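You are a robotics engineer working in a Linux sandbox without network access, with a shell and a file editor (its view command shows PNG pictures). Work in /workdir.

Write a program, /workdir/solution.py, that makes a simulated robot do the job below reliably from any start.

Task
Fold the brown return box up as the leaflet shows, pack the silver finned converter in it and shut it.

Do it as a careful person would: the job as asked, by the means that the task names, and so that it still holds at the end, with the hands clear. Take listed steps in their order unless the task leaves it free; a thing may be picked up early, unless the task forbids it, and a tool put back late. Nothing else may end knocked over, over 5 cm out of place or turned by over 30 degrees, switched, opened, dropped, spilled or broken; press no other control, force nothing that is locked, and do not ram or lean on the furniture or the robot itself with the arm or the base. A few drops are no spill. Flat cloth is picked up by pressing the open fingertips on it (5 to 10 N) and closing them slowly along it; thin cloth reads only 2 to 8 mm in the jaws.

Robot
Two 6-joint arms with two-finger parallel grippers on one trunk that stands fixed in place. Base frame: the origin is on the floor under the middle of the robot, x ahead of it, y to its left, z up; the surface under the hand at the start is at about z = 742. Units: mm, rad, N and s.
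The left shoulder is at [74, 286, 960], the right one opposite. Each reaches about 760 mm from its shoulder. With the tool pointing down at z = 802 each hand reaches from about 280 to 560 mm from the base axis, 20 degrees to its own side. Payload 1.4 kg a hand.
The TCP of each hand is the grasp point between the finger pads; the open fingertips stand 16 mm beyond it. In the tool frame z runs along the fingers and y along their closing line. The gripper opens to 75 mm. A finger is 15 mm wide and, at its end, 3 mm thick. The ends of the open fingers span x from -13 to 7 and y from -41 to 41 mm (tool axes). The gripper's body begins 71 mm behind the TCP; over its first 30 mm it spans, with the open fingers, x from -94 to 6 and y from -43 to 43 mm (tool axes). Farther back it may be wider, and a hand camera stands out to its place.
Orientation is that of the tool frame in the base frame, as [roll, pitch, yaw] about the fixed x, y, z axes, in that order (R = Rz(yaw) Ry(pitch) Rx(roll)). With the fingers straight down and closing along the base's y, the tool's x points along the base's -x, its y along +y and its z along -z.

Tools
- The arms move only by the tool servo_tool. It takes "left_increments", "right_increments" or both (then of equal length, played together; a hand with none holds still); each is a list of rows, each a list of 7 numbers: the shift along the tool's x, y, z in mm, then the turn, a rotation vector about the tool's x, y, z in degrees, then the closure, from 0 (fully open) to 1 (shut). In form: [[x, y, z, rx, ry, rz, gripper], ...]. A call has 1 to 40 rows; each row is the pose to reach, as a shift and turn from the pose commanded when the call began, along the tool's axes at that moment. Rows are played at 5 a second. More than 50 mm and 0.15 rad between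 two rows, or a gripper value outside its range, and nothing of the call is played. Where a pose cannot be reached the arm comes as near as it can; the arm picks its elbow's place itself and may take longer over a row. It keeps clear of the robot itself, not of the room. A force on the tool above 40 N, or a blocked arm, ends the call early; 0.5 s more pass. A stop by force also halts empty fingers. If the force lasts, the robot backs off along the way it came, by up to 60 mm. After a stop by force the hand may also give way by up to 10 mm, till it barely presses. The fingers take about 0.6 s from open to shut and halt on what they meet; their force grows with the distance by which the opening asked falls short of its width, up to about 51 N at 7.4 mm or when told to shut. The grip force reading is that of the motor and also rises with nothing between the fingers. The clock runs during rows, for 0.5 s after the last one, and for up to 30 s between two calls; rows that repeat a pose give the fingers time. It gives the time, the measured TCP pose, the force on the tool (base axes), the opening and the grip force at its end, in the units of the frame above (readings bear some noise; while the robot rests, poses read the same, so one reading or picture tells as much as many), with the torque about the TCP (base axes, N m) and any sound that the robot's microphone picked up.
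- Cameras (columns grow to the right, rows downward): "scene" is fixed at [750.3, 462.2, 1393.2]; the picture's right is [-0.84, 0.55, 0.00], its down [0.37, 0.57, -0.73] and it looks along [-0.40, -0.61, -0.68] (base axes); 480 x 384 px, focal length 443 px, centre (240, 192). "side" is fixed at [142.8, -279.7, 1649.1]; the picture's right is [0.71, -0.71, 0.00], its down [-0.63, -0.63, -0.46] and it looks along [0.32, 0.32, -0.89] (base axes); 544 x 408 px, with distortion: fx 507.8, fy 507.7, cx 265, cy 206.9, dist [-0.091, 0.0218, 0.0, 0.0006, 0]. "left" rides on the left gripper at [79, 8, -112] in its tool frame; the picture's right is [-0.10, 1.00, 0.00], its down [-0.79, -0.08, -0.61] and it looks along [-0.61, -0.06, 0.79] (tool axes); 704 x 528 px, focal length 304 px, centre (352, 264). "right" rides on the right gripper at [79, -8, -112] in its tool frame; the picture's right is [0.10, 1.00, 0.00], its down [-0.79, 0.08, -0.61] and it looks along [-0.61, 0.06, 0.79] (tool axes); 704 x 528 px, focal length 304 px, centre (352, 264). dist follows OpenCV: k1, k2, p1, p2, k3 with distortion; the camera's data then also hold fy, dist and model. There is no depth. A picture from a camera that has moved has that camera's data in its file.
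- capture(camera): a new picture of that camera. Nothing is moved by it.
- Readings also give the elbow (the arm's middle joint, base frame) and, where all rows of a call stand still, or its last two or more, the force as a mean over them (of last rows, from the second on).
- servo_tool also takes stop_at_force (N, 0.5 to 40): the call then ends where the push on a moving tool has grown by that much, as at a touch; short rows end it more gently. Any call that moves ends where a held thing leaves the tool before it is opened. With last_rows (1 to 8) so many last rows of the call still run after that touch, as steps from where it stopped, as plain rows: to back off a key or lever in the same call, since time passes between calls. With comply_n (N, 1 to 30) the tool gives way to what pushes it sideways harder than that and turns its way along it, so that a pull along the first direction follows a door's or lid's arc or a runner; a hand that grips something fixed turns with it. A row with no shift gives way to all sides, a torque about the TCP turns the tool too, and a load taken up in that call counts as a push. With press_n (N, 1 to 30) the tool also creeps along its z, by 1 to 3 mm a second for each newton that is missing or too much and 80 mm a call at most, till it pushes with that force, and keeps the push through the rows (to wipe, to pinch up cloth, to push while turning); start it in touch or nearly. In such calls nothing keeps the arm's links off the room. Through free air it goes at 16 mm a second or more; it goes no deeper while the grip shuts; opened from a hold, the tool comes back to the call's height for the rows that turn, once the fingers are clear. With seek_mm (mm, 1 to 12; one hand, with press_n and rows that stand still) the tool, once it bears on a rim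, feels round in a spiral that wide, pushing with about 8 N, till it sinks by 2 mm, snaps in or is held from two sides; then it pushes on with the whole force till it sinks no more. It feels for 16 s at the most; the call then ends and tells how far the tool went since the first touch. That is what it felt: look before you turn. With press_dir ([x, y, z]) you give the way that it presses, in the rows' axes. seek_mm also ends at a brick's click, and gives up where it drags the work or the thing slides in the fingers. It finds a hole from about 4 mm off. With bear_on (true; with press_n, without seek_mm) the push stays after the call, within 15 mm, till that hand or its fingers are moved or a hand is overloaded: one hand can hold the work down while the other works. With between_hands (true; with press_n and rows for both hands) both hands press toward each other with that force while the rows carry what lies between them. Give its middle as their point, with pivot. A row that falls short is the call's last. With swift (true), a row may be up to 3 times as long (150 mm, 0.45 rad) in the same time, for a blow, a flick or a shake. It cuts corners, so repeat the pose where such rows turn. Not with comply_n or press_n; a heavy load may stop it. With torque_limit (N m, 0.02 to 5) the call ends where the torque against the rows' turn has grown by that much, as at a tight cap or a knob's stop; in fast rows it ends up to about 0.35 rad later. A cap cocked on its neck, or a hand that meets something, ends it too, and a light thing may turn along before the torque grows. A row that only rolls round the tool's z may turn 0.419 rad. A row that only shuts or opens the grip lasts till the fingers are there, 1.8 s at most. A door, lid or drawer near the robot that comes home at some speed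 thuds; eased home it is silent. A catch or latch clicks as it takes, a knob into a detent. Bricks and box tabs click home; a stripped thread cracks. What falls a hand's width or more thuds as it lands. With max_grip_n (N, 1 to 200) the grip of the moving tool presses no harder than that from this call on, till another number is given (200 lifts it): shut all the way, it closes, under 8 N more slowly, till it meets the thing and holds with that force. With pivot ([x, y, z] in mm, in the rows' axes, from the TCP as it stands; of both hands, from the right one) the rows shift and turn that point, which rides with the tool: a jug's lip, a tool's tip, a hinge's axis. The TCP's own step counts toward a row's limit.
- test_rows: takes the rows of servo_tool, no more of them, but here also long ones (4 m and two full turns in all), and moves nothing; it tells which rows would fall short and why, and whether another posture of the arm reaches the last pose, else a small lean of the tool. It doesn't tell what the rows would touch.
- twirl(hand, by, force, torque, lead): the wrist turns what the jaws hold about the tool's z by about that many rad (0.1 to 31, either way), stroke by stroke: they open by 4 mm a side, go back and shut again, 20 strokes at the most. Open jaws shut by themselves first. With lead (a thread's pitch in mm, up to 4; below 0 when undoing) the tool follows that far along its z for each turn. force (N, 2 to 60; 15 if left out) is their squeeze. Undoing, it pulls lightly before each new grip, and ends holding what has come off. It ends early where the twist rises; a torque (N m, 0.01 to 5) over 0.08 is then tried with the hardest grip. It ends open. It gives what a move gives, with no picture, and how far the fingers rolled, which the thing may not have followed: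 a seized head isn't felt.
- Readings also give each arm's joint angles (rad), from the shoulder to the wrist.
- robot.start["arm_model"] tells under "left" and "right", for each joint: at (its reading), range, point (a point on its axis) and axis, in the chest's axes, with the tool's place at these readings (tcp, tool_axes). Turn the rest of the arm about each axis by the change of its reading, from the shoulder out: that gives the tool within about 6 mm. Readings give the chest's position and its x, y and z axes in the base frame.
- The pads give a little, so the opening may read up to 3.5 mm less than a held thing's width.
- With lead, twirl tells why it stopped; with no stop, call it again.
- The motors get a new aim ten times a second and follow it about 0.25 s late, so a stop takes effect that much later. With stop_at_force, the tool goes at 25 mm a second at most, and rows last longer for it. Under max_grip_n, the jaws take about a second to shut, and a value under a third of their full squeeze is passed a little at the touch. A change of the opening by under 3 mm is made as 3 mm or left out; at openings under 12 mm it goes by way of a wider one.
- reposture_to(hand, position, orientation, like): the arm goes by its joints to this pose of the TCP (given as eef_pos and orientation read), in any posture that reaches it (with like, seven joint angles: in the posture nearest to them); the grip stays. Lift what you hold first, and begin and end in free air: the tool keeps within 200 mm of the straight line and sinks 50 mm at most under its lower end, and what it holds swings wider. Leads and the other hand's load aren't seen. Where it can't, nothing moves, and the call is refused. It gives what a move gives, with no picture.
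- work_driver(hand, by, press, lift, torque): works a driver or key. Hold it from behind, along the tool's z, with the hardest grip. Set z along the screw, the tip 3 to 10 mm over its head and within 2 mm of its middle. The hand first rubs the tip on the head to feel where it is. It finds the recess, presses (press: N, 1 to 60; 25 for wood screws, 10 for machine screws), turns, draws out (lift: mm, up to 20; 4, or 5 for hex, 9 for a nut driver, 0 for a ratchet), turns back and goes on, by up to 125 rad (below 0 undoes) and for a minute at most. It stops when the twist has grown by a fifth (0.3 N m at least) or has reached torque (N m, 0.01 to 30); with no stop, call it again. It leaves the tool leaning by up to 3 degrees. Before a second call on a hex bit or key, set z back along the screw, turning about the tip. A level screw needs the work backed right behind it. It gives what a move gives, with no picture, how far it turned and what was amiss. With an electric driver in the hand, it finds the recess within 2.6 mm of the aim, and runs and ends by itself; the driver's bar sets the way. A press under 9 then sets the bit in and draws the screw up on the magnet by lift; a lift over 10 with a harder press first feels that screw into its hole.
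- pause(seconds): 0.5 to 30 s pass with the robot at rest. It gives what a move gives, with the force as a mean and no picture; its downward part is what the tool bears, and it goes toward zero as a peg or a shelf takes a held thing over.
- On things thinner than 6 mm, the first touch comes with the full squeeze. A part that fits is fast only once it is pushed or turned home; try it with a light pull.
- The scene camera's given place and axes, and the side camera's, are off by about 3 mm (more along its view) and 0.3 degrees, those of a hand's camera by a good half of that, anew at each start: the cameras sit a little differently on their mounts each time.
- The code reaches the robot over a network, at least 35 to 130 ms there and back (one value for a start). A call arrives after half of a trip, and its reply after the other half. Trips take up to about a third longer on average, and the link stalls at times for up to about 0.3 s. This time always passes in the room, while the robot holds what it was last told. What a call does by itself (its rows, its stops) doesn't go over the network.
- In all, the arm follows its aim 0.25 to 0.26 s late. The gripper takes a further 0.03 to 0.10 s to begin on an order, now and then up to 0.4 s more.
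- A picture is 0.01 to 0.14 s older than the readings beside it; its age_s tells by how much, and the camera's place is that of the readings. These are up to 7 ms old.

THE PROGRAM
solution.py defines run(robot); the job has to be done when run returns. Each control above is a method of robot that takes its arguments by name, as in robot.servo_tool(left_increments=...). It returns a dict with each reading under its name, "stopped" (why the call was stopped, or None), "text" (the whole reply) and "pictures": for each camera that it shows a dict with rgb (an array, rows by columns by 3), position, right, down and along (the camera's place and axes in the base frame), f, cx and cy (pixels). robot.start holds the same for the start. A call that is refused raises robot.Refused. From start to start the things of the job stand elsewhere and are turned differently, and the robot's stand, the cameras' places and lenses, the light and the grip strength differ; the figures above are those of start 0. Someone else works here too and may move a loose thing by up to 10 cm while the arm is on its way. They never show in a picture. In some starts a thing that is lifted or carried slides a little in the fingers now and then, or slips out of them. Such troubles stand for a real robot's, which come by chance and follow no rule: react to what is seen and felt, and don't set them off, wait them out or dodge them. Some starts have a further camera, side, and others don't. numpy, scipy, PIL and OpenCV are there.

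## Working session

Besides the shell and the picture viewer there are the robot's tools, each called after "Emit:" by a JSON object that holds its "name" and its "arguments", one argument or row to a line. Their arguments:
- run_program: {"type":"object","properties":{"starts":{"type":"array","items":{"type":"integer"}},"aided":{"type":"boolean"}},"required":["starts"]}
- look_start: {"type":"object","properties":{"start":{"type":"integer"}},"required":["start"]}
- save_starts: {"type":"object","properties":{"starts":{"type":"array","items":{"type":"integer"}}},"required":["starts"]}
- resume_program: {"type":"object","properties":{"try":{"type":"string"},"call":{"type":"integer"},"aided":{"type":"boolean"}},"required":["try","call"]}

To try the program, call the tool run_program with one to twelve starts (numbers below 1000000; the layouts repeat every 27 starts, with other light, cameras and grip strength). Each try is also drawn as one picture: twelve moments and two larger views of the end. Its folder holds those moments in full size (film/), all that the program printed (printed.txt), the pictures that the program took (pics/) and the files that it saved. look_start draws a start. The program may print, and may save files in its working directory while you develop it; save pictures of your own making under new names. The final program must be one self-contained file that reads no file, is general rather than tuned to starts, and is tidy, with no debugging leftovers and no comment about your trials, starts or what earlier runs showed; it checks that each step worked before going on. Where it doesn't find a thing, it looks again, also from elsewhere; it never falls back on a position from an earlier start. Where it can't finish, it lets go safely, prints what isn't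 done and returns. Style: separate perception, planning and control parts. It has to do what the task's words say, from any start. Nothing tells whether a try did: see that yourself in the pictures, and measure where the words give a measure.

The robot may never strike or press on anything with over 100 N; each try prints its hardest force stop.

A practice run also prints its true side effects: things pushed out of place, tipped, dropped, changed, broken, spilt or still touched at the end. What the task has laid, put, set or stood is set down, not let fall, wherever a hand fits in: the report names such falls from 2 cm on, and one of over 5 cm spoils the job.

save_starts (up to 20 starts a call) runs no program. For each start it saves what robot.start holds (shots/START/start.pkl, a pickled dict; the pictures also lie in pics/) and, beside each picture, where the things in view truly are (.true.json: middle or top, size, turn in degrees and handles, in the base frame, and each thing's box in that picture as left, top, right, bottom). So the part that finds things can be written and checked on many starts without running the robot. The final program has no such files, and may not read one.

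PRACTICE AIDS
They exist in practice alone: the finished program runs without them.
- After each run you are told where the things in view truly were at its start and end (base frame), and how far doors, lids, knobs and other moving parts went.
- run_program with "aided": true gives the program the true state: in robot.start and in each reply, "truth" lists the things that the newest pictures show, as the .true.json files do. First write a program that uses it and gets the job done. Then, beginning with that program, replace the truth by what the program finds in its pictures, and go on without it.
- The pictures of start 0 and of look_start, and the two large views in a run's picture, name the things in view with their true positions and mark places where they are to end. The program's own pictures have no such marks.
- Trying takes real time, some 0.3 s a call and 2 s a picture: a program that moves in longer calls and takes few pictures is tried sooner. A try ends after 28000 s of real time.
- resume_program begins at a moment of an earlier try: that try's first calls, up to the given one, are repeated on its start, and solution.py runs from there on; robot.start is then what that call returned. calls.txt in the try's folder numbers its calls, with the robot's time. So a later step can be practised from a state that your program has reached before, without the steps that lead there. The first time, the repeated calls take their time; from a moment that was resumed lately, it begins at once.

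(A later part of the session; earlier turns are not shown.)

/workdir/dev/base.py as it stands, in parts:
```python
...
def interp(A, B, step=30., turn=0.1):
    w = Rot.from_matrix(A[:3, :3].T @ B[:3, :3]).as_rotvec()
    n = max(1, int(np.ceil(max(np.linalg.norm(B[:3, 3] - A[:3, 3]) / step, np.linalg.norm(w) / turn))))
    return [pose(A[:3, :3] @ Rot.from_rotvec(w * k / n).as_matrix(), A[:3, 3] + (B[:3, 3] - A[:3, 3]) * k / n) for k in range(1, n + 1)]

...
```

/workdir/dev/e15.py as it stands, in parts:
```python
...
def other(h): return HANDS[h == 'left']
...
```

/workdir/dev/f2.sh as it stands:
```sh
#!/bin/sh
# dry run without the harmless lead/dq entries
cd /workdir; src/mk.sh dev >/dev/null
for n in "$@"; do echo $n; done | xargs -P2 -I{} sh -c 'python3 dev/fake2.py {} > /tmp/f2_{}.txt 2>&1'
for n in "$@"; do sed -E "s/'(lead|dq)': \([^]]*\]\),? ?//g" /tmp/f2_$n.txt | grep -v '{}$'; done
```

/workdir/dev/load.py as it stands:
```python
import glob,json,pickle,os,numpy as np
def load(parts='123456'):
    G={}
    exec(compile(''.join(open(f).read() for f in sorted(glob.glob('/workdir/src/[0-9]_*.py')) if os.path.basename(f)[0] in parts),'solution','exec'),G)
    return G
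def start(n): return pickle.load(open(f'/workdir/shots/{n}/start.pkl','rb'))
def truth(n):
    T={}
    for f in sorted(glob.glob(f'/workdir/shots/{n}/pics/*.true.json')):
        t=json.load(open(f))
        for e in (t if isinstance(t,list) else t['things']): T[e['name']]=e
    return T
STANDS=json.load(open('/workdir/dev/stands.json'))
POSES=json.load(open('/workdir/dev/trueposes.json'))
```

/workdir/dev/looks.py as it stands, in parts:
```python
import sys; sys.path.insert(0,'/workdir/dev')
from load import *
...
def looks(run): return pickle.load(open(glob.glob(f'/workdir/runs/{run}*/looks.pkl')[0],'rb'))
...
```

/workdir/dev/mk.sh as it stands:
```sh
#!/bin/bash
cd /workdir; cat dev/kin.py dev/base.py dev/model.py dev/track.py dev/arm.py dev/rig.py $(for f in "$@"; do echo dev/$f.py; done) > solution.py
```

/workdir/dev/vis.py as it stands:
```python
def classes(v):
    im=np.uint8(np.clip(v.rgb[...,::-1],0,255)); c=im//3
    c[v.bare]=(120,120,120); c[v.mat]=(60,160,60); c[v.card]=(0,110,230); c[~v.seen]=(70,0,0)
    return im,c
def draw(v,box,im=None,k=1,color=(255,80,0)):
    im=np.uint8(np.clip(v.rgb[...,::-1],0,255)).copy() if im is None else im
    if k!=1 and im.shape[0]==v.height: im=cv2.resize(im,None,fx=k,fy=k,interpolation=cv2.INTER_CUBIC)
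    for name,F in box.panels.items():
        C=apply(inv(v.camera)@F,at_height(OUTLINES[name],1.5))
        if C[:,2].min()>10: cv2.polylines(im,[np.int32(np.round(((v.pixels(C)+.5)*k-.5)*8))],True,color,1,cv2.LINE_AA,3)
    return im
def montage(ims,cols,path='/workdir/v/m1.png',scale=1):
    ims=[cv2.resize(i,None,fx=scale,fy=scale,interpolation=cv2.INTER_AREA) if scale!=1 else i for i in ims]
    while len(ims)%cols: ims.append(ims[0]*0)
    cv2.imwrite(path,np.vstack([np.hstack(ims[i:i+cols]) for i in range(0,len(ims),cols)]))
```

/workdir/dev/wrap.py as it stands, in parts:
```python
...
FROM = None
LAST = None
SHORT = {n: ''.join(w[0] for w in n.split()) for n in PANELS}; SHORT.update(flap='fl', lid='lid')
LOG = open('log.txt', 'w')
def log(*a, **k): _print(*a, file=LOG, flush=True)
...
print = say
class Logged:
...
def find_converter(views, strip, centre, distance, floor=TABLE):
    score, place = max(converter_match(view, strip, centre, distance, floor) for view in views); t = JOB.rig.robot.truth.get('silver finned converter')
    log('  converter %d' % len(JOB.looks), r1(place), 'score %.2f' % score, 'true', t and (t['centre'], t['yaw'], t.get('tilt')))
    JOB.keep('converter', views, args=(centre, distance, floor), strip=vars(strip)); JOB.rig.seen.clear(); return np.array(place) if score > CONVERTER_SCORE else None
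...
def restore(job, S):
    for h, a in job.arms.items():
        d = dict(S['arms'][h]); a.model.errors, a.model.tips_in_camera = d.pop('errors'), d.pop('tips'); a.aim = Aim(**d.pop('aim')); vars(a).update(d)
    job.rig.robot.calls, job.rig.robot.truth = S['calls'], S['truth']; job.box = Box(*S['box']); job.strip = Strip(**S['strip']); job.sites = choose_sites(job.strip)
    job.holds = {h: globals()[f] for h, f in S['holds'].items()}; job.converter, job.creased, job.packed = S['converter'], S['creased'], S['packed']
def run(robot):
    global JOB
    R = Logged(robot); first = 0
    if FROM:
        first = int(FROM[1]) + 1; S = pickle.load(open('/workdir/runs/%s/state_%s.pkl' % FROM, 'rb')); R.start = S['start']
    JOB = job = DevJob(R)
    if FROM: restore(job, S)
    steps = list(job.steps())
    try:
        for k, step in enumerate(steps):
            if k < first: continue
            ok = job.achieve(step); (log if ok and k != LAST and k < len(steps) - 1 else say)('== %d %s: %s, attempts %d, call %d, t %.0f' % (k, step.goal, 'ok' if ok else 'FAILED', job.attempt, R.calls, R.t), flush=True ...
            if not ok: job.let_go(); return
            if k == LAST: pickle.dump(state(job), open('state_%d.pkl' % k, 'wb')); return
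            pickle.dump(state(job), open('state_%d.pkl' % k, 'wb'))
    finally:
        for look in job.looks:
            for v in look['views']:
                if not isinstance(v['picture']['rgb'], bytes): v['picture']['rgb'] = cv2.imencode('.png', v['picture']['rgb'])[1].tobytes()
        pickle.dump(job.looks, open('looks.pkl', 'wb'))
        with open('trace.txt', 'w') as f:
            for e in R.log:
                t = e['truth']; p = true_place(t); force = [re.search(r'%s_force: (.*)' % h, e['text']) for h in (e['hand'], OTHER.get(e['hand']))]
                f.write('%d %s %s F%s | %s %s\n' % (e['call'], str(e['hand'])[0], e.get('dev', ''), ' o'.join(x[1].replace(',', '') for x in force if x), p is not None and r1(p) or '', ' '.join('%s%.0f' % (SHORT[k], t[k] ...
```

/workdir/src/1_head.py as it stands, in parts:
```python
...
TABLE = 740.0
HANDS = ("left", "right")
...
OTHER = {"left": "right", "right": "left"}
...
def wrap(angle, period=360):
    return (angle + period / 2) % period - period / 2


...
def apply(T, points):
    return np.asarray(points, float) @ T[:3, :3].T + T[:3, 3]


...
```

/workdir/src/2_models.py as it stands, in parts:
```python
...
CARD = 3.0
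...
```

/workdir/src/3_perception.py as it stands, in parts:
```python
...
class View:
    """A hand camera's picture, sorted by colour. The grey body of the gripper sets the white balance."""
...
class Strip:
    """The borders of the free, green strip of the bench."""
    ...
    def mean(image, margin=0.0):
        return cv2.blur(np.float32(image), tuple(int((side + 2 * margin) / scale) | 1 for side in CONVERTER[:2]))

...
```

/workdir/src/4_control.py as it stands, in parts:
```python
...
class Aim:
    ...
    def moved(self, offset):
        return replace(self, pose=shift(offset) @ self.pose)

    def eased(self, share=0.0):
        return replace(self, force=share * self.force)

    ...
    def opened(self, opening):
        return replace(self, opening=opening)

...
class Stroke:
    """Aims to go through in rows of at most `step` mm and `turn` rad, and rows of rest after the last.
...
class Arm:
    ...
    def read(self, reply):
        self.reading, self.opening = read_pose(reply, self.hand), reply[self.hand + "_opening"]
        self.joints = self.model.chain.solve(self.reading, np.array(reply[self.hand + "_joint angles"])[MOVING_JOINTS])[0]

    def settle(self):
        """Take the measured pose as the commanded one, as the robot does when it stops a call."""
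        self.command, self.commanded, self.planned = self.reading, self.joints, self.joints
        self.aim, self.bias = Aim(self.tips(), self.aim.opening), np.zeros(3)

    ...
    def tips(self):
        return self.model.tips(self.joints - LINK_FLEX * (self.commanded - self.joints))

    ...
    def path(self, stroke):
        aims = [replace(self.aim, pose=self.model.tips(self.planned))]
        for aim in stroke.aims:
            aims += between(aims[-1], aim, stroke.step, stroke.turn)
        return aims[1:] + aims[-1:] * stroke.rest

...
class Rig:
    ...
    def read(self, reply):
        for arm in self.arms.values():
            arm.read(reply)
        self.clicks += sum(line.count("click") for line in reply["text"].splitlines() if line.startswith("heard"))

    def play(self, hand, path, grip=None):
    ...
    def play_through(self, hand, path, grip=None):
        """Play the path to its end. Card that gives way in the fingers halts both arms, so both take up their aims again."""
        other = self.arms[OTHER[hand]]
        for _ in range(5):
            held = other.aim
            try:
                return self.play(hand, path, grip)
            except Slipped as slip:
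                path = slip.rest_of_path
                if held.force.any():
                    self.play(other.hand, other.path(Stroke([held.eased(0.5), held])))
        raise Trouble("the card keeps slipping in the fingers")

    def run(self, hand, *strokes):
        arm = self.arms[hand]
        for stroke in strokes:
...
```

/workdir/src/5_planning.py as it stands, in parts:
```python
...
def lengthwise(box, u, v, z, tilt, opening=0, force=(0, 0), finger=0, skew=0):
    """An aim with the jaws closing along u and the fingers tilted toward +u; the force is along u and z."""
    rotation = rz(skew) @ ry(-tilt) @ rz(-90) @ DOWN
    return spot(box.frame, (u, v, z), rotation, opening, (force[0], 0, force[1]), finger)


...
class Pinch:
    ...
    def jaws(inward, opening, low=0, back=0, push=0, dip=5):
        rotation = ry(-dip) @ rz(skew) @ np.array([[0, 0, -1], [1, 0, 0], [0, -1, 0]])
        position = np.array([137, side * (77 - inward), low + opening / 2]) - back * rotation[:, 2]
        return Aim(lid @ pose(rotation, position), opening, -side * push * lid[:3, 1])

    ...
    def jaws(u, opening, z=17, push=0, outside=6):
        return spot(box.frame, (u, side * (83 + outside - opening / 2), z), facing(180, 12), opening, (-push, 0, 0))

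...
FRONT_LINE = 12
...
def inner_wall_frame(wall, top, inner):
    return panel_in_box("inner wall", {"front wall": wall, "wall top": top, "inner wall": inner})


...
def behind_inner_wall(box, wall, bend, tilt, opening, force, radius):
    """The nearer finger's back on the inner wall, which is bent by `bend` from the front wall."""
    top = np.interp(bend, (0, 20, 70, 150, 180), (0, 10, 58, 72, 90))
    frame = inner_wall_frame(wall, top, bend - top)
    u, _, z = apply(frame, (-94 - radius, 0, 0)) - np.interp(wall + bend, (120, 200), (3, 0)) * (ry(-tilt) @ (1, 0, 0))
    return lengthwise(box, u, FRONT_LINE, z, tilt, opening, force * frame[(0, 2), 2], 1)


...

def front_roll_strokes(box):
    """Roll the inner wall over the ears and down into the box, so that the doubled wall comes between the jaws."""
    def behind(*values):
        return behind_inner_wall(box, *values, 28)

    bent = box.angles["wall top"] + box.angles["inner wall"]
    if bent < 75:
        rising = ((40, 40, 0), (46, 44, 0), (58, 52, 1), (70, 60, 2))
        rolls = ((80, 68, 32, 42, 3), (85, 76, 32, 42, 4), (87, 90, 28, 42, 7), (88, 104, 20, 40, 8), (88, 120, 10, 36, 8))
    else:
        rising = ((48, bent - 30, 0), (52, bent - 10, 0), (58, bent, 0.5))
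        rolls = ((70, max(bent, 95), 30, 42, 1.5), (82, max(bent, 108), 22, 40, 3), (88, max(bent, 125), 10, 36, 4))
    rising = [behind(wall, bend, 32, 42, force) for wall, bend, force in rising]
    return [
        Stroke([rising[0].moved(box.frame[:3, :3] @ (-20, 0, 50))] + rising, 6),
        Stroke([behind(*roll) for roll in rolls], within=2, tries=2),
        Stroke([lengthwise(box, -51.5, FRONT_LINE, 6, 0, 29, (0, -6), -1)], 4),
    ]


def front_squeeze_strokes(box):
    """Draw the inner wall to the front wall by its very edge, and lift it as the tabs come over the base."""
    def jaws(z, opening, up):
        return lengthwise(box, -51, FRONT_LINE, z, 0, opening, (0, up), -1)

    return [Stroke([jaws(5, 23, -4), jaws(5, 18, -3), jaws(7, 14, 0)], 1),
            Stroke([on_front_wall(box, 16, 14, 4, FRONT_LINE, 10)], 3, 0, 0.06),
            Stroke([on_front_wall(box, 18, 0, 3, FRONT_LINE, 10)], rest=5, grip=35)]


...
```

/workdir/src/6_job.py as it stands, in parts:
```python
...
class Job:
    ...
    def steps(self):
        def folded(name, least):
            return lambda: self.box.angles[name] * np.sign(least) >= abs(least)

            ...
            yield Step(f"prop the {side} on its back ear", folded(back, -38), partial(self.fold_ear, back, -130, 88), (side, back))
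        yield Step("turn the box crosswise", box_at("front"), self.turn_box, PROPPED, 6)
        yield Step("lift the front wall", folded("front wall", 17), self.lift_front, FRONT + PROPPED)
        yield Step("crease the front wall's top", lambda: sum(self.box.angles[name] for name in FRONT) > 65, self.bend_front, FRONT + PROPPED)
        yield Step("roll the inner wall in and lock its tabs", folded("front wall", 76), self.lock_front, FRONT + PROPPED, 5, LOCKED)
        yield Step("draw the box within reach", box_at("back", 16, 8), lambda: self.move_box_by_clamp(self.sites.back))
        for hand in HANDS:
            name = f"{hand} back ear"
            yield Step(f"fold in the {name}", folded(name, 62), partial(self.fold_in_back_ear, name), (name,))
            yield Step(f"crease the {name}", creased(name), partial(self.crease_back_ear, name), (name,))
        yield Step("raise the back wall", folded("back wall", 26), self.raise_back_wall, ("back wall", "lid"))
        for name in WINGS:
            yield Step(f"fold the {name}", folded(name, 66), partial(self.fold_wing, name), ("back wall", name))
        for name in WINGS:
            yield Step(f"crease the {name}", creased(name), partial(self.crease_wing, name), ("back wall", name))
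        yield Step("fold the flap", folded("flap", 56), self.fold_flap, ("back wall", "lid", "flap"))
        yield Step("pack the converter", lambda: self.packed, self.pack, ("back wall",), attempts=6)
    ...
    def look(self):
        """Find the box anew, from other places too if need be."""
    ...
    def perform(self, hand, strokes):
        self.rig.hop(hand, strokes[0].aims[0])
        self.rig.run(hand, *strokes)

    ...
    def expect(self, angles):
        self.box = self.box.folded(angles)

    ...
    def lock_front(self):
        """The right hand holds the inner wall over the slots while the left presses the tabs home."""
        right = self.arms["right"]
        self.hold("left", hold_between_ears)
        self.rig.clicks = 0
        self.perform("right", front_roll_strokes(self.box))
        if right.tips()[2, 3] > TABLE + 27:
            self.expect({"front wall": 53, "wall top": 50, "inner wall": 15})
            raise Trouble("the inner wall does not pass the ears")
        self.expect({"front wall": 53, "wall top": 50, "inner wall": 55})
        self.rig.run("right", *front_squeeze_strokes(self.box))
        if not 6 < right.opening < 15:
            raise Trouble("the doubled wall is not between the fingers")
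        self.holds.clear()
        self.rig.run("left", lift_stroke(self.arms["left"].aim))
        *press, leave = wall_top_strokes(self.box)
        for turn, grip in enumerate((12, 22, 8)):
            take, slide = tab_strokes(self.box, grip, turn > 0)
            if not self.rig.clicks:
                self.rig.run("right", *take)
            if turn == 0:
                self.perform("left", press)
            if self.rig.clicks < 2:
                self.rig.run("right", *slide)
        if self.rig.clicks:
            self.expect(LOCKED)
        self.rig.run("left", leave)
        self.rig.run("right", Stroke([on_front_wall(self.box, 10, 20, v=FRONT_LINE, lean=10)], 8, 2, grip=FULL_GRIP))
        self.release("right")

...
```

```bash
cd /workdir; cat src/3_perception.py
```

```text
# ----------------------------------------------------------------------------------- perception

GRIPPER_BODY = np.s_[455:520, 260:440]
CONVERTER = np.array([88.0, 50.0, 24.0])
FIN_PITCH = 6.9
CONVERTER_SCORE = 1.8
CLOSE_FIT, FAIR_FIT, POOR_FIT = 0.025, 0.04, 0.08
FAINT_EDGE, EDGE_DOUBT, EDGE_WEIGHT = 0.025, 0.3, 9
SURPRISE_WEIGHT = 0.03


def blur(image, sigma):
    return cv2.GaussianBlur(np.float32(image), (0, 0), sigma)


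def sample(image, pixels, order=1):
    return map_coordinates(image, [pixels[..., 1], pixels[..., 0]], order=order)


def shares(pixels, lengths, sigma=3.0):
    """The length of edge that each pixel stands for, so that edges which fall together count once."""
    i, j = cKDTree(pixels).query_pairs(3 * sigma, output_type="ndarray").T
    overlap = np.exp(-0.5 * ((pixels[i] - pixels[j]) ** 2).sum(1) / sigma ** 2)
    crowd = lengths + np.bincount(np.r_[i, j], np.r_[overlap * lengths[j], overlap * lengths[i]], len(pixels))
    return lengths / np.maximum(crowd / (sigma * np.sqrt(2 * np.pi)), 1)


class View:
    """A hand camera's picture, sorted by colour. The grey body of the gripper sets the white balance."""

    def __init__(self, picture, hand, joints, camera):
        self.hand, self.joints, self.camera = hand, joints, camera
        self.focal, self.centre = picture["f"], np.array([picture["cx"], picture["cy"]]) - 0.5
        rgb = np.float32(picture["rgb"]) + 1
        grey = rgb[GRIPPER_BODY].mean((0, 1))
        self.rgb = np.float16(rgb * (grey.mean() / grey))
        self.height, self.width = rgb.shape[:2]
        red, green, blue = np.log(blur(self.rgb, 1.2)).transpose(2, 0, 1)
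        warmth, greenness, light = red - blue, green - (red + blue) / 2, np.exp(green)
        mat = (np.abs(warmth) < 0.15) & (greenness > 0.04) & (light > 1.5 * grey.mean())
        light /= np.percentile(light[mat], 70) if mat.sum() > 2000 else 3.8 * grey.mean()
        neutral = (np.abs(warmth) < 0.2) & (greenness < 0.04)
        dark = (warmth < 0.25) & (light < 0.42) & ~mat
        _, blobs = cv2.connectedComponents(cv2.morphologyEx(np.uint8(dark), cv2.MORPH_OPEN, np.ones((3, 3))))
        own = (blobs == np.bincount(blobs[GRIPPER_BODY].ravel()).argmax()) & dark
        self.seen = cv2.dilate(np.uint8(own), np.ones((7, 7))) == 0
        self.mat = mat & self.seen
        self.grey = neutral & self.seen
        brown = (warmth > np.interp(light, (0.18, 0.28), (0.56, 0.39))) & (warmth < 0.9)
        self.card = brown & (np.abs(greenness - 0.05) < 0.08) & (light > 0.08)
        self.clear_of_hands = cv2.dilate(np.uint8(dark & (cv2.dilate(np.uint8(self.card), np.ones((3, 3))) == 0)), np.ones((7, 7))) == 0
        self.bare = self.mat | (self.seen & (warmth < 0.2) & (light > 0.55))
        self.evidence = np.int8(self.card) - np.int8(self.bare)

    def pixels(self, points):
        """Where points given in the camera's frame show."""
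        return points[..., :2] / np.maximum(points[..., 2:], 1.0) * self.focal + self.centre

    def project(self, points):
        return self.pixels(apply(inv(self.camera), points))

    def silhouette(self, box):
        mask = np.zeros((self.height, self.width), np.uint8)
        to_camera = inv(self.camera)
        for name, frame in box.panels.items():
            corners = apply(to_camera @ frame, np.vstack([at_height(OUTLINES[name], z) for z in (0, CARD)]))
            if corners[:, 2].min() > 20:
                cv2.fillConvexPoly(mask, cv2.convexHull(np.int32(np.round(self.pixels(corners) * 16))), 1, shift=4)
        return cv2.erode(mask, np.ones((3, 3)))

    @cached_property
    def edges(self):
        """How clearly an edge runs through each pixel: as a vector at twice its normal's angle, and whether that can be told."""
        light = np.log(blur(np.float32(self.rgb).mean(-1), 0.9) + 8)
        slope = (cv2.Sobel(light, cv2.CV_32F, 1, 0) + 1j * cv2.Sobel(light, cv2.CV_32F, 0, 1)) / 8
        doubled = slope ** 2 / (np.abs(slope) ** 2 + FAINT_EDGE ** 2)
        return blur(np.dstack([doubled.real, doubled.imag, np.ones_like(light)]) * self.clear_of_hands[..., None], 0.8)

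    def agreement(self, box):
        """The pixels of card, less those of bare ground, that the box would cover, and the edges found where it has its own."""
        mask = self.silhouette(box)
        points, directions = box.edges_seen_from(self.camera[:3, 3])
        pixels = self.project(points)
        along = (self.project(points + EDGE_SPACING * directions) - pixels) @ (1, 1j)
        cos, sin, known = cv2.remap(self.edges, np.float32(pixels[None]), None, cv2.INTER_LINEAR)[0].T
        found = -((cos - 1j * sin) * along ** 2).real / (np.abs(along) ** 2 + 1e-6) - EDGE_DOUBT * known
        return cv2.mean(self.evidence, mask)[0] * cv2.countNonZero(mask) + EDGE_WEIGHT * found @ shares(pixels, np.abs(along))

    def top_view(self, image, centre, half, scale, z, yaw=0):
        """The image laid onto the level z round a centre; columns run along the yaw, `scale` mm apart."""
        plane = inv(self.camera) @ pose(rz(yaw), (*centre[:2], z))
        lens = np.array([[self.focal, 0, self.centre[0]], [0, self.focal, self.centre[1]], [0, 0, 1]])
        H = lens @ plane[:3, [0, 1, 3]] @ [[scale, 0, -half], [0, scale, -half], [0, 0, 1]]
        size = int(2 * half / scale) + 1
        laid = cv2.warpPerspective(np.float32(image), H, (size, size), flags=cv2.INTER_LINEAR | cv2.WARP_INVERSE_MAP)
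        steps = np.arange(size)
        return laid * (H[2, 0] * steps + H[2, 1] * steps[:, None] + H[2, 2] > 20)


def search_box(views, box, distance, angle):
    """The best place for the box, folded as it is, within that distance and angle of where it was."""
    frames = box.at((0, 0, 0)).panels
    points = np.vstack([apply(frames[name], spread[::2]) for name, spread in PANEL_POINTS.items()])
    offsets = at_height(box.place[:2] + np.mgrid[-distance:distance + 1:10, -distance:distance + 1:10].reshape(2, -1).T, 0)
    images = [np.pad(blur(view.evidence, 2), 1) for view in views]
    candidates = []
    for yaw in box.place[2] + np.arange(-angle, angle + 1, 6):
        scores = 0
        for view, image in zip(views, images):
            local = np.float32(apply(inv(view.camera), points @ rz(yaw).T)) + np.float32(offsets @ view.camera[:3, :3])[:, None]
            pixels = np.clip(view.pixels(local) + 1.5, 0, (view.width + 1, view.height + 1)).astype(int)
            scores = scores + image[pixels[..., 1], pixels[..., 0]].sum(1)
        candidates.append((scores.max(), (*offsets[scores.argmax(), :2], wrap(yaw))))
    fits = [fit_box(views, box.at(place), steps=(6, 3)) for _, place in sorted(candidates)[-4:]]
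    return min(fits, key=lambda fit: misfit(views, fit))


def fit_box(views, box, names=(), steps=(6, 3, 1.5, 0.7, 0.3)):
    """Refine the box's place and the angles of the named panels. Two creases in a row are also tried together."""
    expected = box.angles
    pairs = [pair for row in (FRONT, BACK) for pair in combinations(row, 2) if set(pair) <= set(names)]

    def score(candidate):
        surprise = sum(np.log1p(abs(candidate.angles[name] - expected[name]) / 25) * CARRIED_AREA[name] for name in names)
        return sum(view.agreement(candidate) for view in views) - SURPRISE_WEIGHT * surprise

    def moved(box, change, way):
        return box.at(box.place + change * way)

    def refolded(box, change, ways):
        return box.folded({name: np.clip(box.angles[name] + change * way, *FOLD_RANGES[name]) for name, way in ways.items()})

    slides = [partial(moved, way=way) for way in np.diag([1, 1, 0.5])]
    folds = [partial(refolded, ways=ways) for ways in [{name: 1.5} for name in names] + [{a: 1.5, b: -1.5} for a, b in pairs]]

    def climb(box, steps, moves):
        best = score(box)
        for step in steps:
            before = None
            while box is not before:
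                before = box
                for change, move in product((step, -step), moves):
                    candidate = move(box, change)
                    value = score(candidate)
                    if value > best:
                        box, best = candidate, value
        return box

    def scan(box, group, step):
        grid = product(*(np.arange(*FOLD_RANGES[name], step) for name in group))
        return max([box] + [box.folded(dict(zip(group, angles))) for angles in grid], key=score)

    box = climb(box, steps[:3], slides)
    for _ in range(2 if names else 0):
        for name in names:
            box = scan(box, [name], 4.0)
        box = climb(box, steps[1:3], slides + folds)
        for pair in pairs:
            if misfit(views, box) > CLOSE_FIT:
                box = max(box, climb(scan(box, pair, 7.0), steps[1:3], slides + folds), key=score)
    return climb(box, steps[3:], slides + folds)


def find_box(views, box, names):
    """The box as the views show it, or None. Unless it fits where it was, it is sought all round, and other panels may have moved."""
    found = fit_box(views, box, names)
    if misfit(views, found) > FAIR_FIT:
        found = min(found, fit_box(views, search_box(views, box, 130, 60), names), key=partial(misfit, views))
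    if misfit(views, found) > FAIR_FIT:
        others = fit_box(views, found, [name for name in FOLD_RANGES if name in (*names, "lid") or abs(box.angles[name]) > 10])
        found = others if misfit(views, others) < 0.7 * misfit(views, found) else found
    return found if misfit(views, found) <= POOR_FIT else None


def misfit(views, box):
    """Bare ground within the box's outline and card just outside it, as a share of the card within."""
    wrong = right = 0
    for view in views:
        mask = view.silhouette(box)
        rim, around = cv2.dilate(mask, np.ones((5, 5))), cv2.dilate(mask, np.ones((27, 27)))
        wrong += view.bare[mask > 0].sum() + view.card[around > rim].sum()
        right += view.card[mask > 0].sum()
    return (wrong + 100) / (right + 1)


def blank_in_camera(view, box):
    """The flat blank's full pose in the camera's frame from its edges, with the information matrix, or None."""
    rgb = blur(view.rgb, 0.7)
    red, green, blue = np.median(rgb[view.card & (view.silhouette(box) > 0)], axis=0)
    off_card = rgb[..., 1] + rgb[..., 2] - (green + blue) / red * rgb[..., 0]
    card, mat = np.float32(view.card), np.float32(view.mat)
    guess, x = inv(view.camera) @ box.frame, np.zeros(6)
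    for reach in (20, 12, 6, 3, 3):
        T = twist(x) @ guess
        cut_face_shows = ((inv(T)[:3, 3] - at_height(EDGE_POINTS, 0)) * EDGE_NORMALS).sum(1) > 0
        points = np.c_[EDGE_POINTS, np.where(cut_face_shows, 0, CARD)]
        pixels = view.pixels(apply(T, points))
        along = view.pixels(apply(T, points + np.cross((0, 0, 1), EDGE_NORMALS))) - pixels
        along /= norm(along, axis=1)[:, None] + 1e-9
        across = np.c_[-along[:, 1], along[:, 0]]
        offsets = np.arange(-reach - 8, reach + 8.1, 0.5)
        lines = pixels[:, None] + offsets[:, None] * across[:, None]
        profile = sum(sample(off_card, lines + a * along[:, None]) for a in (-1.2, 0, 1.2)) / 3
        on_card, on_mat, c = sample(card, lines), sample(mat, lines), np.arange(16, len(offsets) - 16)
        border = (np.maximum(on_card[:, c - 7], on_card[:, c - 15]) > 0.5) & (np.maximum(on_mat[:, c + 5], on_mat[:, c + 8]) > 0.5)
        strength = (profile[:, c + 3] - profile[:, c - 3]) * border * np.exp(-0.5 * (offsets[c] / reach) ** 2)
        found = (strength.max(1) > 0.07 * red) & (np.abs(pixels - view.centre) < view.centre - 8).all(1)
        if found.sum() < 70:
            return None
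        window = c[strength.argmax(1)][:, None] + np.arange(-4, 5)
        slope = np.maximum(np.take_along_axis(profile, window + 1, 1) - np.take_along_axis(profile, window - 1, 1), 0) ** 2 + 1e-6
        edges = pixels + ((slope * offsets[window]).sum(1) / slope.sum(1) + 0.15)[:, None] * across

        def residuals(x):
            return ((view.pixels(apply(twist(x) @ guess, points)) - edges) * across).sum(1)[found]

        x, information = gauss_newton(residuals, x, np.r_[[25] * 3, [0.1] * 3], max(reach / 4, 0.7))
    return (twist(x) @ guess, information) if np.median(np.abs(residuals(x))) < 0.4 else None


def calibrate(models, sightings, place):
    """Fit both arms' errors to sightings (view, blank's pose in the camera, information) of the blank at rest.

    Gives the errors, the blank's place and how far each sighting is off, in units of its own uncertainty."""
    n = len(ArmModel.SPREAD)
    own = {"left": np.arange(n), "right": np.arange(n, 2 * n)}
    sigma = np.r_[ArmModel.SPREAD, ArmModel.SPREAD, 30, 30, 10]
    floor = np.diag(np.r_[[0.35] * 3, [0.06 * DEG] * 3] ** 2)
    x = np.zeros(len(sigma))

    def gap(x, view, seen):
        camera = models[view.hand].camera(view.joints, x[own[view.hand]])
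        return pose_gap(inv(camera) @ on_table(place + x[-3:]) @ inv(seen), np.eye(4))

    for turn in range(6):
        H, gradient, misses = np.eye(len(x)), x / sigma, []
        for view, seen, information in sightings:
            whiten = np.linalg.cholesky(inv(2 * inv(information) + floor)).T
            r, columns = whiten @ gap(x, view, seen), np.r_[own[view.hand], 2 * n:2 * n + 3]
            J = np.array([(whiten @ gap(x + 1e-3 * step, view, seen) - r) / 1e-3 for step in np.diag(sigma)[columns]]).T
            weight = 1 / (1 + r @ r / 25) if turn > 1 else 1.0
            H[np.ix_(columns, columns)] += weight * J.T @ J
            gradient[columns] += weight * J.T @ r
            misses.append(norm(r))
        x = x - sigma * np.linalg.solve(H, gradient)
    return {hand: x[own[hand]] for hand in HANDS}, place + x[-3:], np.array(misses)


def fingertip_pixel(view, guess):
    """Where the end of an open finger shows against a plain light ground, or None."""
    left, top = np.round(guess).astype(int) - (20, 12)
    patch = cv2.resize(np.float32(view.rgb[top:top + 26, left:left + 40]).mean(-1), None, fx=4, fy=4, interpolation=cv2.INTER_CUBIC)
    dark, light = np.percentile(patch[72:], 8), np.median(patch[:40])
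    if light < 1.6 * dark or patch[:16].min() < 0.7 * light:
        return None
    _, blobs, stats, _ = cv2.connectedComponentsWithStats(np.uint8(patch < (dark + light) / 2))
    finger = blobs == 1 + stats[1:, cv2.CC_STAT_AREA].argmax()
    widths = finger.sum(1)
    end = np.argmax(widths >= 10)
    if not 8 < end < 76 or not 22 < widths[end + 16] < 52:
        return None
    return np.array([left + (np.nonzero(finger[end + 4:end + 20])[1].mean() + 0.5) / 4 - 0.5, top + end / 4 - 0.5])


def tips_in_camera(model, views):
    """The fingertips' pose in the camera's frame, from views with the fingers wide open, or None."""
    ends = apply(inv(model.mount), [(6, -39, 16), (6, 39, 16)])
    rounding = np.array([(-0.8, 0.7), (1.3, 0.7)])
    found = []
    for guess in views[0].pixels(ends):
        pixels = [p for p in (fingertip_pixel(view, guess) for view in views) if p is not None]
        if not pixels:
            return None
        found.append(np.median(pixels, axis=0))
    offset, _ = gauss_newton(lambda t: (views[0].pixels(ends + t) + rounding - found).ravel(), np.zeros(3), np.array([2.0, 2, 4]), 0.5)
    return shift(offset) @ inv(model.mount) @ FINGERTIPS


@dataclass(frozen=True)
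class Strip:
    """The borders of the free, green strip of the bench."""

    front: float
    back: float
    right: float
    left: float


def best_run(values):
    """The first and the last index of the stretch with the greatest sum."""
    sums = np.r_[0, np.cumsum(values)]
    end = np.argmax(sums - np.minimum.accumulate(sums))
    return np.array([np.argmin(sums[:end + 1]) - 0.5, end - 0.5])


def find_strip(views, box):
    half, scale = 450, 5
    green = other = 0
    for view in views:
        clear = view.seen & (cv2.dilate(view.silhouette(box), np.ones((9, 9))) == 0)
        green = green + view.top_view(view.mat & clear, box.place, half, scale, TABLE)
        other = other + view.top_view(~view.mat & clear, box.place, half, scale, TABLE)
    votes = np.sign(green - 0.5 * other)
    middle = half // scale
    rows = best_run(votes[:, middle - 15:middle + 35].sum(1))
    columns = best_run(votes[int(rows[0]) + 5:int(rows[1]) - 5].sum(0))
    return Strip(*(box.place[0] - half + scale * columns), *(box.place[1] - half + scale * rows))


def find_converter(views, strip, centre, distance, floor=TABLE):
    """The place of the converter's finned body on the strip, within that distance of the centre, or None."""
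    score, place = max(converter_match(view, strip, centre, distance, floor) for view in views)
    return np.array(place) if score > CONVERTER_SCORE else None


def converter_match(view, strip, centre, distance, floor):
    """How well the likeliest place in a view matches the converter, and that place.

    It shows as a grey oblong on a ground of another colour, ribbed along its length."""
    scale, half, z = 1.5, distance + 75, floor + CONVERTER[2] / 2
    light = np.log(np.float32(view.rgb).mean(-1))
    ribs = np.clip(light - blur(light, 3), -0.15, 0.15) * view.grey
    greyness = np.float32(view.grey) - np.float32(view.seen & ~view.grey)
    steps = np.arange(-half, half + 0.01, scale)
    wave = 2 * np.pi * steps[:, None] / FIN_PITCH
    grid = np.stack(np.meshgrid(steps, steps), -1)
    within = norm(grid, axis=-1) < distance

    def mean(image, margin=0.0):
        return cv2.blur(np.float32(image), tuple(int((side + 2 * margin) / scale) | 1 for side in CONVERTER[:2]))

    def match(yaw):
        grey, pattern = (view.top_view(image, centre, half, scale, z, yaw) for image in (greyness, ribs))
        ribbed = np.hypot(mean(pattern * np.cos(wave), -4), mean(pattern * np.sin(wave), -4))
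        contrast = mean(grey) - (mean(grey, 16) * 9840 - mean(grey, 6) * 6200) / 3640
        x, y = (centre[:2] + grid @ rz(yaw)[:2, :2].T).transpose(2, 0, 1)
        scores = (contrast + 40 * ribbed) * (within & (x < strip.back - 25) & (y > strip.right - 40))
        best = np.unravel_index(scores.argmax(), scores.shape)
        return scores[best], (x[best], y[best], wrap(yaw, 180))

    yaw = max(map(match, range(0, 180, 4)))[1][2]
    return max(map(match, yaw + np.arange(-3, 3.1)))
```

```bash
cd /workdir; cat dev/looks.py | head -40; cat > dev/evalconv.py <<'E'
import sys,pickle; sys.path.insert(0,'/workdir/dev')
from load import *
G=load(); globals().update(G)
src=open('/workdir/src/3_perception.py').read(); src=src[src.index('def converter_match'):]
import re
fs={}
for z in (12,17,21):
    g=dict(G); exec(re.sub(r'floor \+ [A-Za-z_\[\]0-9 /.*]+\n','floor + %d\n'%z,src,1),g); fs[z]=g['converter_match']
out={z:[] for z in fs}
for run in sys.argv[1:]:
    L=pickle.load(open(f'/workdir/runs/{run}/looks.pkl','rb'))
    errs=np.array([[float(x) for x in m] for m in re.findall(r'err \[([-0-9.]+), ([-0-9.]+)',open(f'/workdir/runs/{run}/log.txt').read())]); common=np.median(errs,0)
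    for l in L:
        if l['kind']!='converter': continue
        t=l['truth'].get('silver finned converter')
        vs=[View(dict(v['picture'],rgb=cv2.imdecode(np.frombuffer(v['picture']['rgb'],np.uint8),1)),v['hand'],v['joints'],v['camera']) for v in l['views']]
        for z,f in fs.items():
            s,p=max(f(v,Strip(**l['strip']),*l['args']) for v in vs)
            out[z].append((len(vs),s,*(np.array(p[:2])-t['centre'][:2]-common),wrap(p[2]-t['yaw'],180),abs(wrap(t['yaw']))>90))
for z,o in out.items():
    o=np.array(o,float)
    for n in (1,2):
        for flip in (0,1):
            k=o[(o[:,0]==n)&(o[:,5]==flip)]; print(z,n,flip,len(k),'score min/mean',k[:,1].min().round(2),k[:,1].mean().round(2),'err',k[:,2:5].mean(0).round(1),'sd',k[:,2:5].std(0).round(1))
E
time python3 dev/evalconv.py 070_start{60,66,79,80,63,54,62,55}
```

```text
import sys; sys.path.insert(0,'/workdir/dev')
from load import *
G=load(); globals().update(G); exec(open('/workdir/dev/vis.py').read())
exec('def true_place'+open('/workdir/dev/wrap.py').read().split('def true_place')[1].split('class DevRig')[0])
def looks(run): return pickle.load(open(glob.glob(f'/workdir/runs/{run}*/looks.pkl')[0],'rb'))
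def view(v):
    p=dict(v['picture']); p['rgb']=cv2.imdecode(np.frombuffer(p['rgb'],np.uint8),1); V=View(p,v['hand'],v['joints'],v['camera']); V.raw=v; return V
def views(look): return [view(v) for v in look['views']]
def true_angles(look):
    t={}; [t.update(v['truth']) for v in look['views']]; t={**look['truth'],**t}
    return {k:t[k]['now'] for k in PANELS if k in t and 'now' in t[k]}
def true_box(look):
    t={}; [t.update(v['truth']) for v in look['views']]; return true_place(t)
12 1 0 13 score min/mean 2.62 3.04 err [-0.6  1.4  0.5] sd [3.5 4.1 0.5]
12 1 1 6 score min/mean 2.67 2.88 err [7.8 3.9 0.5] sd [3.3 3.2 1.8]
12 2 0 25 score min/mean 1.57 2.76 err [-1.3 -9.7  0. ] sd [2.6 4.3 0.9]
12 2 1 12 score min/mean 2.32 2.78 err [ 9.9 -4.6 -0.2] sd [2.4 7.5 1. ]
17 1 0 13 score min/mean 2.21 2.56 err [-4.2 -0.4  0.4] sd [3.1 3.6 0.7]
17 1 1 6 score min/mean 2.16 2.43 err [ 5.4  1.5 -0.5] sd [3.3 3.2 1.5]
17 2 0 25 score min/mean 1.46 2.35 err [-3.9 -7.  -0. ] sd [2.4 5.5 0.6]
17 2 1 12 score min/mean 2.0 2.34 err [ 6.6 -2.2  0.2] sd [2.1 5.1 1.1]
21 1 0 13 score min/mean 2.15 2.27 err [-6.8  0.1  0.8] sd [2.9 4.1 0.5]
21 1 1 6 score min/mean 2.12 2.28 err [ 3.5  1.3 -0.2] sd [3.1 1.7 0.9]
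21 2 0 25 score min/mean 1.39 2.18 err [-6.3 -3.2  0.2] sd [3.1 5.6 0.9]
21 2 1 12 score min/mean 1.79 2.15 err [ 4.3 -1.5 -0.2] sd [2.3 5.5 1.4]/workdir/dev/evalconv.py:8: DeprecationWarning: 'count' is passed as positional argument
  g=dict(G); exec(re.sub(r'floor \+ [A-Za-z_\[\]0-9 /.*]+\n','floor + %d\n'%z,src,1),g); fs[z]=g['converter_match']

real	2m29.813s
user	2m46.857s
sys	0m7.543s
```

```bash
cd /workdir; cat src/mk.sh; cat > /tmp/e2.py <<'E'
import sys; sys.path.insert(0,'/workdir/dev'); from sub import sub
sub('4_control.py', '''        other = self.arms[OTHER[hand]]
        for _ in range(5):
            held = other.aim
            try:
                return self.play(hand, path, grip)
            except Slipped as slip:
                path = slip.rest_of_path
                if held.force.any():
                    self.play(other.hand, other.path(Stroke([held.eased(0.5), held])))
        raise''', '''        other = self.arms[OTHER[hand]]
        held = other.aim
        for _ in range(8):
            try:
                if held.force.any() and other.aim is not held:
                    self.play(other.hand, other.path(Stroke([held.eased(0.5), held])))
            except Slipped:
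                continue
            try:
                return self.play(hand, path, grip)
            except Slipped as slip:
                path = slip.rest_of_path
        raise''')
sub('5_planning.py', '''    return [
        Stroke([jaws(72, 42, 85), jaws(72, 42, 52), jaws(70, 42)], 15),
        Stroke([jaws(48, 42), jaws(32, 36, push=1),''', '''    start, wide = (np.interp(box.angles[name], (45, 76), values) for values in ((92, 71), (32, 42)))
    return [
        Stroke([jaws(start, wide, 85), jaws(start, wide, 52), jaws(start, wide)], 15),
        Stroke([jaws(48, wide), jaws(32, min(wide, 36), push=1),''')
sub('6_job.py', 'folded(name, 62), partial(self.fold_in_back_ear', 'folded(name, 45), partial(self.fold_in_back_ear')
s=open('/workdir/src/5_planning.py').read()
a=s.index('def front_roll_strokes'); b=s.index('def front_squeeze_strokes')
s=s[:a]+'''def front_unbend_strokes(box):
    """Hook a sprung inner wall from inside and lay it back, or it would sweep the ears along as the wall rises."""
    def tip(u, z, force=(0, 0)):
        return lengthwise(box, u, FRONT_LINE, z, 0, 0, force)

    def inside(top, inner, force):
        frame = inner_wall_frame(0, top, inner)
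        u, _, z = apply(frame, (-120, 0, CARD + 2))
        return tip(u, z, -force * frame[(0, 2), 2])

    return [
        Stroke([tip(-16, 90), tip(-16, 38)], 15),
        Stroke([tip(-30, 38, (-1, 0)), tip(-55, 38, (-3, 0)), inside(52, 56, 4)], 5),
        Stroke([inside(26, 56, 6), inside(0, 56, 7), inside(0, 30, 8)], within=3, tries=2),
        Stroke([inside(0, 56, 0), tip(-70, 42), tip(-55, 90)], 8, 0),
    ]


def front_roll_strokes(box):
    """Roll the inner wall over the ears and down into the box, so that the doubled wall comes between the jaws."""
    def behind(wall, least_bend, more_bend, *values):
        return behind_inner_wall(box, wall, max(least_bend, bent + more_bend), *values, 28)

    wall, bent = min(box.angles["front wall"], 53), box.angles["wall top"] + box.angles["inner wall"]
    rising = ((wall - 13, 40, -5, 0), (wall - 7, 44, 0, 0), (wall + 5, 52, 4, 1), (58, 52, 5, 1), (70, 60, 8, 2))
    rising = [behind(*angles, 32, 42, force) for *angles, force in rising]
    rolls = ((80, 68, 10, 32, 42, 3), (85, 76, 13, 32, 42, 4), (87, 90, 18, 28, 42, 7), (88, 104, 24, 20, 40, 8), (88, 120, 34, 10, 36, 8))
    return [
        Stroke([rising[0].moved(box.frame[:3, :3] @ (-20, 0, 50))] + rising, 6),
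        Stroke([behind(*roll) for roll in rolls], within=2, tries=2),
        Stroke([lengthwise(box, -51.5, FRONT_LINE, 6, 0, 29, (0, -6), -1)], 4),
    ]


'''+s[b:]
open('/workdir/src/5_planning.py','w').write(s)
sub('6_job.py', '''        self.rig.clicks = 0
        self.perform("right", front_roll_strokes(self.box))
        if right.tips()[2, 3] > TABLE + 27:
            self.expect({"front wall": 53, "wall top": 50, "inner wall": 15})
''', '''        if self.box.angles["wall top"] + self.box.angles["inner wall"] > 88:
            self.perform("right", front_unbend_strokes(self.box))
            self.expect({"front wall": 31, "wall top": 31, "inner wall": 44})
            self.look()
        self.rig.clicks = 0
        self.perform("right", front_roll_strokes(self.box))
        if right.tips()[2, 3] > TABLE + 27:
            self.expect({"front wall": 53, "wall top": 50})
''')
E
python3 /tmp/e2.py; python3 - <<'E'
s=open('/workdir/dev/wrap.py').read()
s=s.replace('''    R = Logged(robot); first = 0
    if FROM:
''','''    global FROM
    R = Logged(robot); first = 0; now = robot.start
    if now['time_s'] < 1: FROM = None
    if FROM:
''').replace('''    if FROM: restore(job, S)
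''','''    if FROM: restore(job, S)
    if FROM and AT:
        for a in job.arms.values(): a.read(now); a.aim = a.aim.opened(a.opening); a.settle()
        job.rig.adrift.update(HANDS); job.holds.clear(); job.expect(AT); job.watched = tuple(AT); job.look()
''').replace('LAST = None\n','LAST = None\nAT = None\n').replace('''if ok and k != LAST and''','''if ok and (k != LAST or not FROM) and''').replace("if k == LAST: pickle","if k == LAST and FROM: pickle")
open('/workdir/dev/wrap.py','w').write(s)
E
cat runs/070_start79/calls.txt | sed -n 316,324p | cut -c1-120
```

```text
#!/bin/bash
# mk.sh [dev]  -> /workdir/solution.py
cd /workdir/src; python3 - "$@" <<'P'
import glob,sys,os
parts=[open(f).read().strip('\n') for f in sorted(glob.glob('[0-9]_*.py'))]
if len(sys.argv)>1: parts.append(open('/workdir/dev/wrap.py').read().replace('FROM = None','FROM = %r'%(tuple(sys.argv[2:4]) or None,)).replace('LAST = None','LAST = %s'%os.environ.get('LAST')))
open('/workdir/solution.py','w').write('\n\n\n'.join(parts)+'\n')
P
316 653.8 s reposture_to
317 657.4 s servo_tool
318 658.6 s reposture_to
319 660.8 s servo_tool
320 660.8 s capture
321 660.9 s capture
322 668.0 s servo_tool
323 670.9 s servo_tool
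324 670.9 s capture
```

```bash
cd /workdir; sed -i "s/.replace('LAST = None','LAST = %s'%os.environ.get('LAST'))/&.replace('AT = None','AT = %s'%os.environ.get('AT'))/" src/mk.sh; dev/f2.sh 6 26; AT='{"front wall":54,"wall top":52,"inner wall":56}' LAST=12 src/mk.sh dev 070_start79 11; grep -n "^AT\|^FROM\|^LAST" solution.py
```

```text
start 6 [300, -100]
   !! roll the inner wall in and l {'short': (-31, 'rrun', [-46, 4, 105]), }
   !! draw the box within reach {'short': (-5, 'rhop', [-46, 0, 85])}
   !! fold the left wing {'box': (12, 'lhop', [148, 114, 107])}
   !! pack the converter {'scenery': (8, 'rrun', [-98, -223, 5])}
start 26 [150, -50]
   !! roll the inner wall in and l {'short': (-28, 'rrun', [-46, 4, 105])}
   !! draw the box within reach {'short': (-15, 'rrun', [-46, 0, 52])}
2028:FROM = ('070_start79', '11')
2029:LAST = 12
2030:AT = {"front wall":54,"wall top":52,"inner wall":56}
```

Emit:
{"name": "resume_program", "arguments": {
  "try": "070_start79",
  "call": 321,
  "aided": true
}}

```text
start 79: the program ran to its end; ended at 1571 s after 208 calls; force stops 0; side effects: pk box front is still touched; pk box inner is still touched; picture: runs/071_start79/film.png
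truly, at the start (base frame, mm): brown return box middle [390.0, 11.0, 741.0], turned -102.0 degrees; silver finned converter middle [369.0, -142.0, 752.0], turned -13.0 degrees; brown return box inside top [392.0, 10.0, 743.0], turned -102.0 degrees; brown return box left front ear middle [343.0, 123.0, 741.0], turned to -0.0 degrees (shut 90.0, open 0.0); brown return box wall top middle [301.0, 30.0, 741.0], turned to -0.0 degrees (shut 90.0, open 0.0); brown return box inner wall middle [280.0, 34.0, 741.0], turned to 0.0 degrees (shut 90.0, open 0.0); brown return box left side middle [411.0, 109.0, 741.0], turned to 0.0 degrees (shut 90.0, open 0.0); brown return box front wall middle [323.0, 25.0, 741.0], turned to -0.0 degrees (shut 90.0, open 0.0); brown return box left back ear middle [477.0, 94.0, 741.0], turned to 0.0 degrees (shut 90.0, open 0.0); burnt fan middle [329.0, -280.0, 754.0], turned -96.0 degrees; brown return box right front ear middle [301.0, -73.0, 741.0], turned to -0.0 degrees (shut 90.0, open 0.0); brown return box right side middle [369.0, -88.0, 741.0], turned to 0.0 degrees (shut 90.0, open 0.0); brown return box back wall middle [457.0, -4.0, 741.0], turned to 0.0 degrees (shut 90.0, open 0.0); brown return box right back ear middle [435.0, -102.0, 741.0], turned to 0.0 degrees (shut 90.0, open 0.0); brown return box left lid wing middle [539.0, 71.0, 741.0], turned to 0.0 degrees (shut 90.0, open 0.0); tray middle [460.0, -260.0, 754.0], turned -90.0 degrees
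truly, at the end (base frame, mm): brown return box middle [365.0, -105.0, 942.0], turned -7.0 degrees; silver finned converter middle [562.0, -154.0, 752.0], turned 0.0 degrees; brown return box inside top [364.0, -104.0, 944.0], turned -7.0 degrees; brown return box inner wall middle [357.0, -152.0, 948.0], turned to 116.5 degrees (shut 90.0, open 0.0); brown return box front wall middle [358.0, -157.0, 943.0], turned to 90.4 degrees (shut 90.0, open 0.0); brown return box wall top middle [351.0, -160.0, 962.0], turned to 63.1 degrees (shut 90.0, open 0.0); brown return box left front ear middle [302.0, -147.0, 926.0], turned to 89.8 degrees (shut 90.0, open 0.0); brown return box right front ear middle [413.0, -161.0, 963.0], turned to 89.8 degrees (shut 90.0, open 0.0); brown return box left side middle [281.0, -101.0, 933.0], turned to 87.3 degrees (shut 90.0, open 0.0); brown return box right side middle [436.0, -120.0, 985.0], turned to 87.3 degrees (shut 90.0, open 0.0); brown return box back wall middle [365.0, -40.0, 965.0], turned to 0.5 degrees (shut 90.0, open 0.0); brown return box left back ear middle [267.0, -41.0, 947.0], turned to -45.0 degrees (shut 90.0, open 0.0); brown return box right back ear middle [455.0, -70.0, 1008.0], turned to -65.8 degrees (shut 90.0, open 0.0); brown return box lid middle [365.0, 19.0, 987.0], turned to 0.9 degrees (shut 90.0, open 0.0); brown return box left lid wing middle [280.0, 31.0, 959.0], turned to 0.2 degrees (shut 90.0, open 0.0); brown return box right lid wing middle [450.0, 10.0, 1016.0], turned to 0.7 degrees (shut 90.0, open 0.0)
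truly, parts that move: brown return box left front ear turns from 90 (shut) to 0 (open) degrees: -0 at the start, -1.7 to 158.9 on the way, 89.8 at the end; brown return box wall top turns from 90 (shut) to 0 (open) degrees: -0 at the start, -2.2 to 97 on the way, 63.1 at the end; brown return box inner wall turns from 90 (shut) to 0 (open) degrees: 0 at the start, 0 to 120 on the way, 116.5 at the end; brown return box left side turns from 90 (shut) to 0 (open) degrees: 0 at the start, 0 to 135.2 on the way, 87.3 at the end; brown return box front wall turns from 90 (shut) to 0 (open) degrees: -0 at the start, -0.1 to 93.2 on the way, 90.4 at the end; brown return box left back ear turns from 90 (shut) to 0 (open) degrees: 0 at the start, -105.7 to 0.4 on the way, -45 at the end; brown return box right front ear turns from 90 (shut) to 0 (open) degrees: -0 at the start, -1.9 to 159.5 on the way, 89.8 at the end; brown return box right side turns from 90 (shut) to 0 (open) degrees: 0 at the start, 0 to 135.3 on the way, 87.3 at the end
Trying to roll the inner wall in and lock its tabs: the doubled wall is not between the fingers.
Trying to roll the inner wall in and lock its tabs: the box is not to be seen.
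Looking again: the box is not to be seen.
Trying to roll the inner wall in and lock its tabs: the box is not to be seen.
Looking again: the box is not to be seen.
Trying to roll the inner wall in and lock its tabs: the box is not to be seen.
Looking again: the box is not to be seen.
Trying to roll the inner wall in and lock its tabs: the box is not to be seen.
Looking again: the box is not to be seen.
== 12 roll the inner wall in and lock its tabs: FAILED, attempts 4, call 500, t 1571
```

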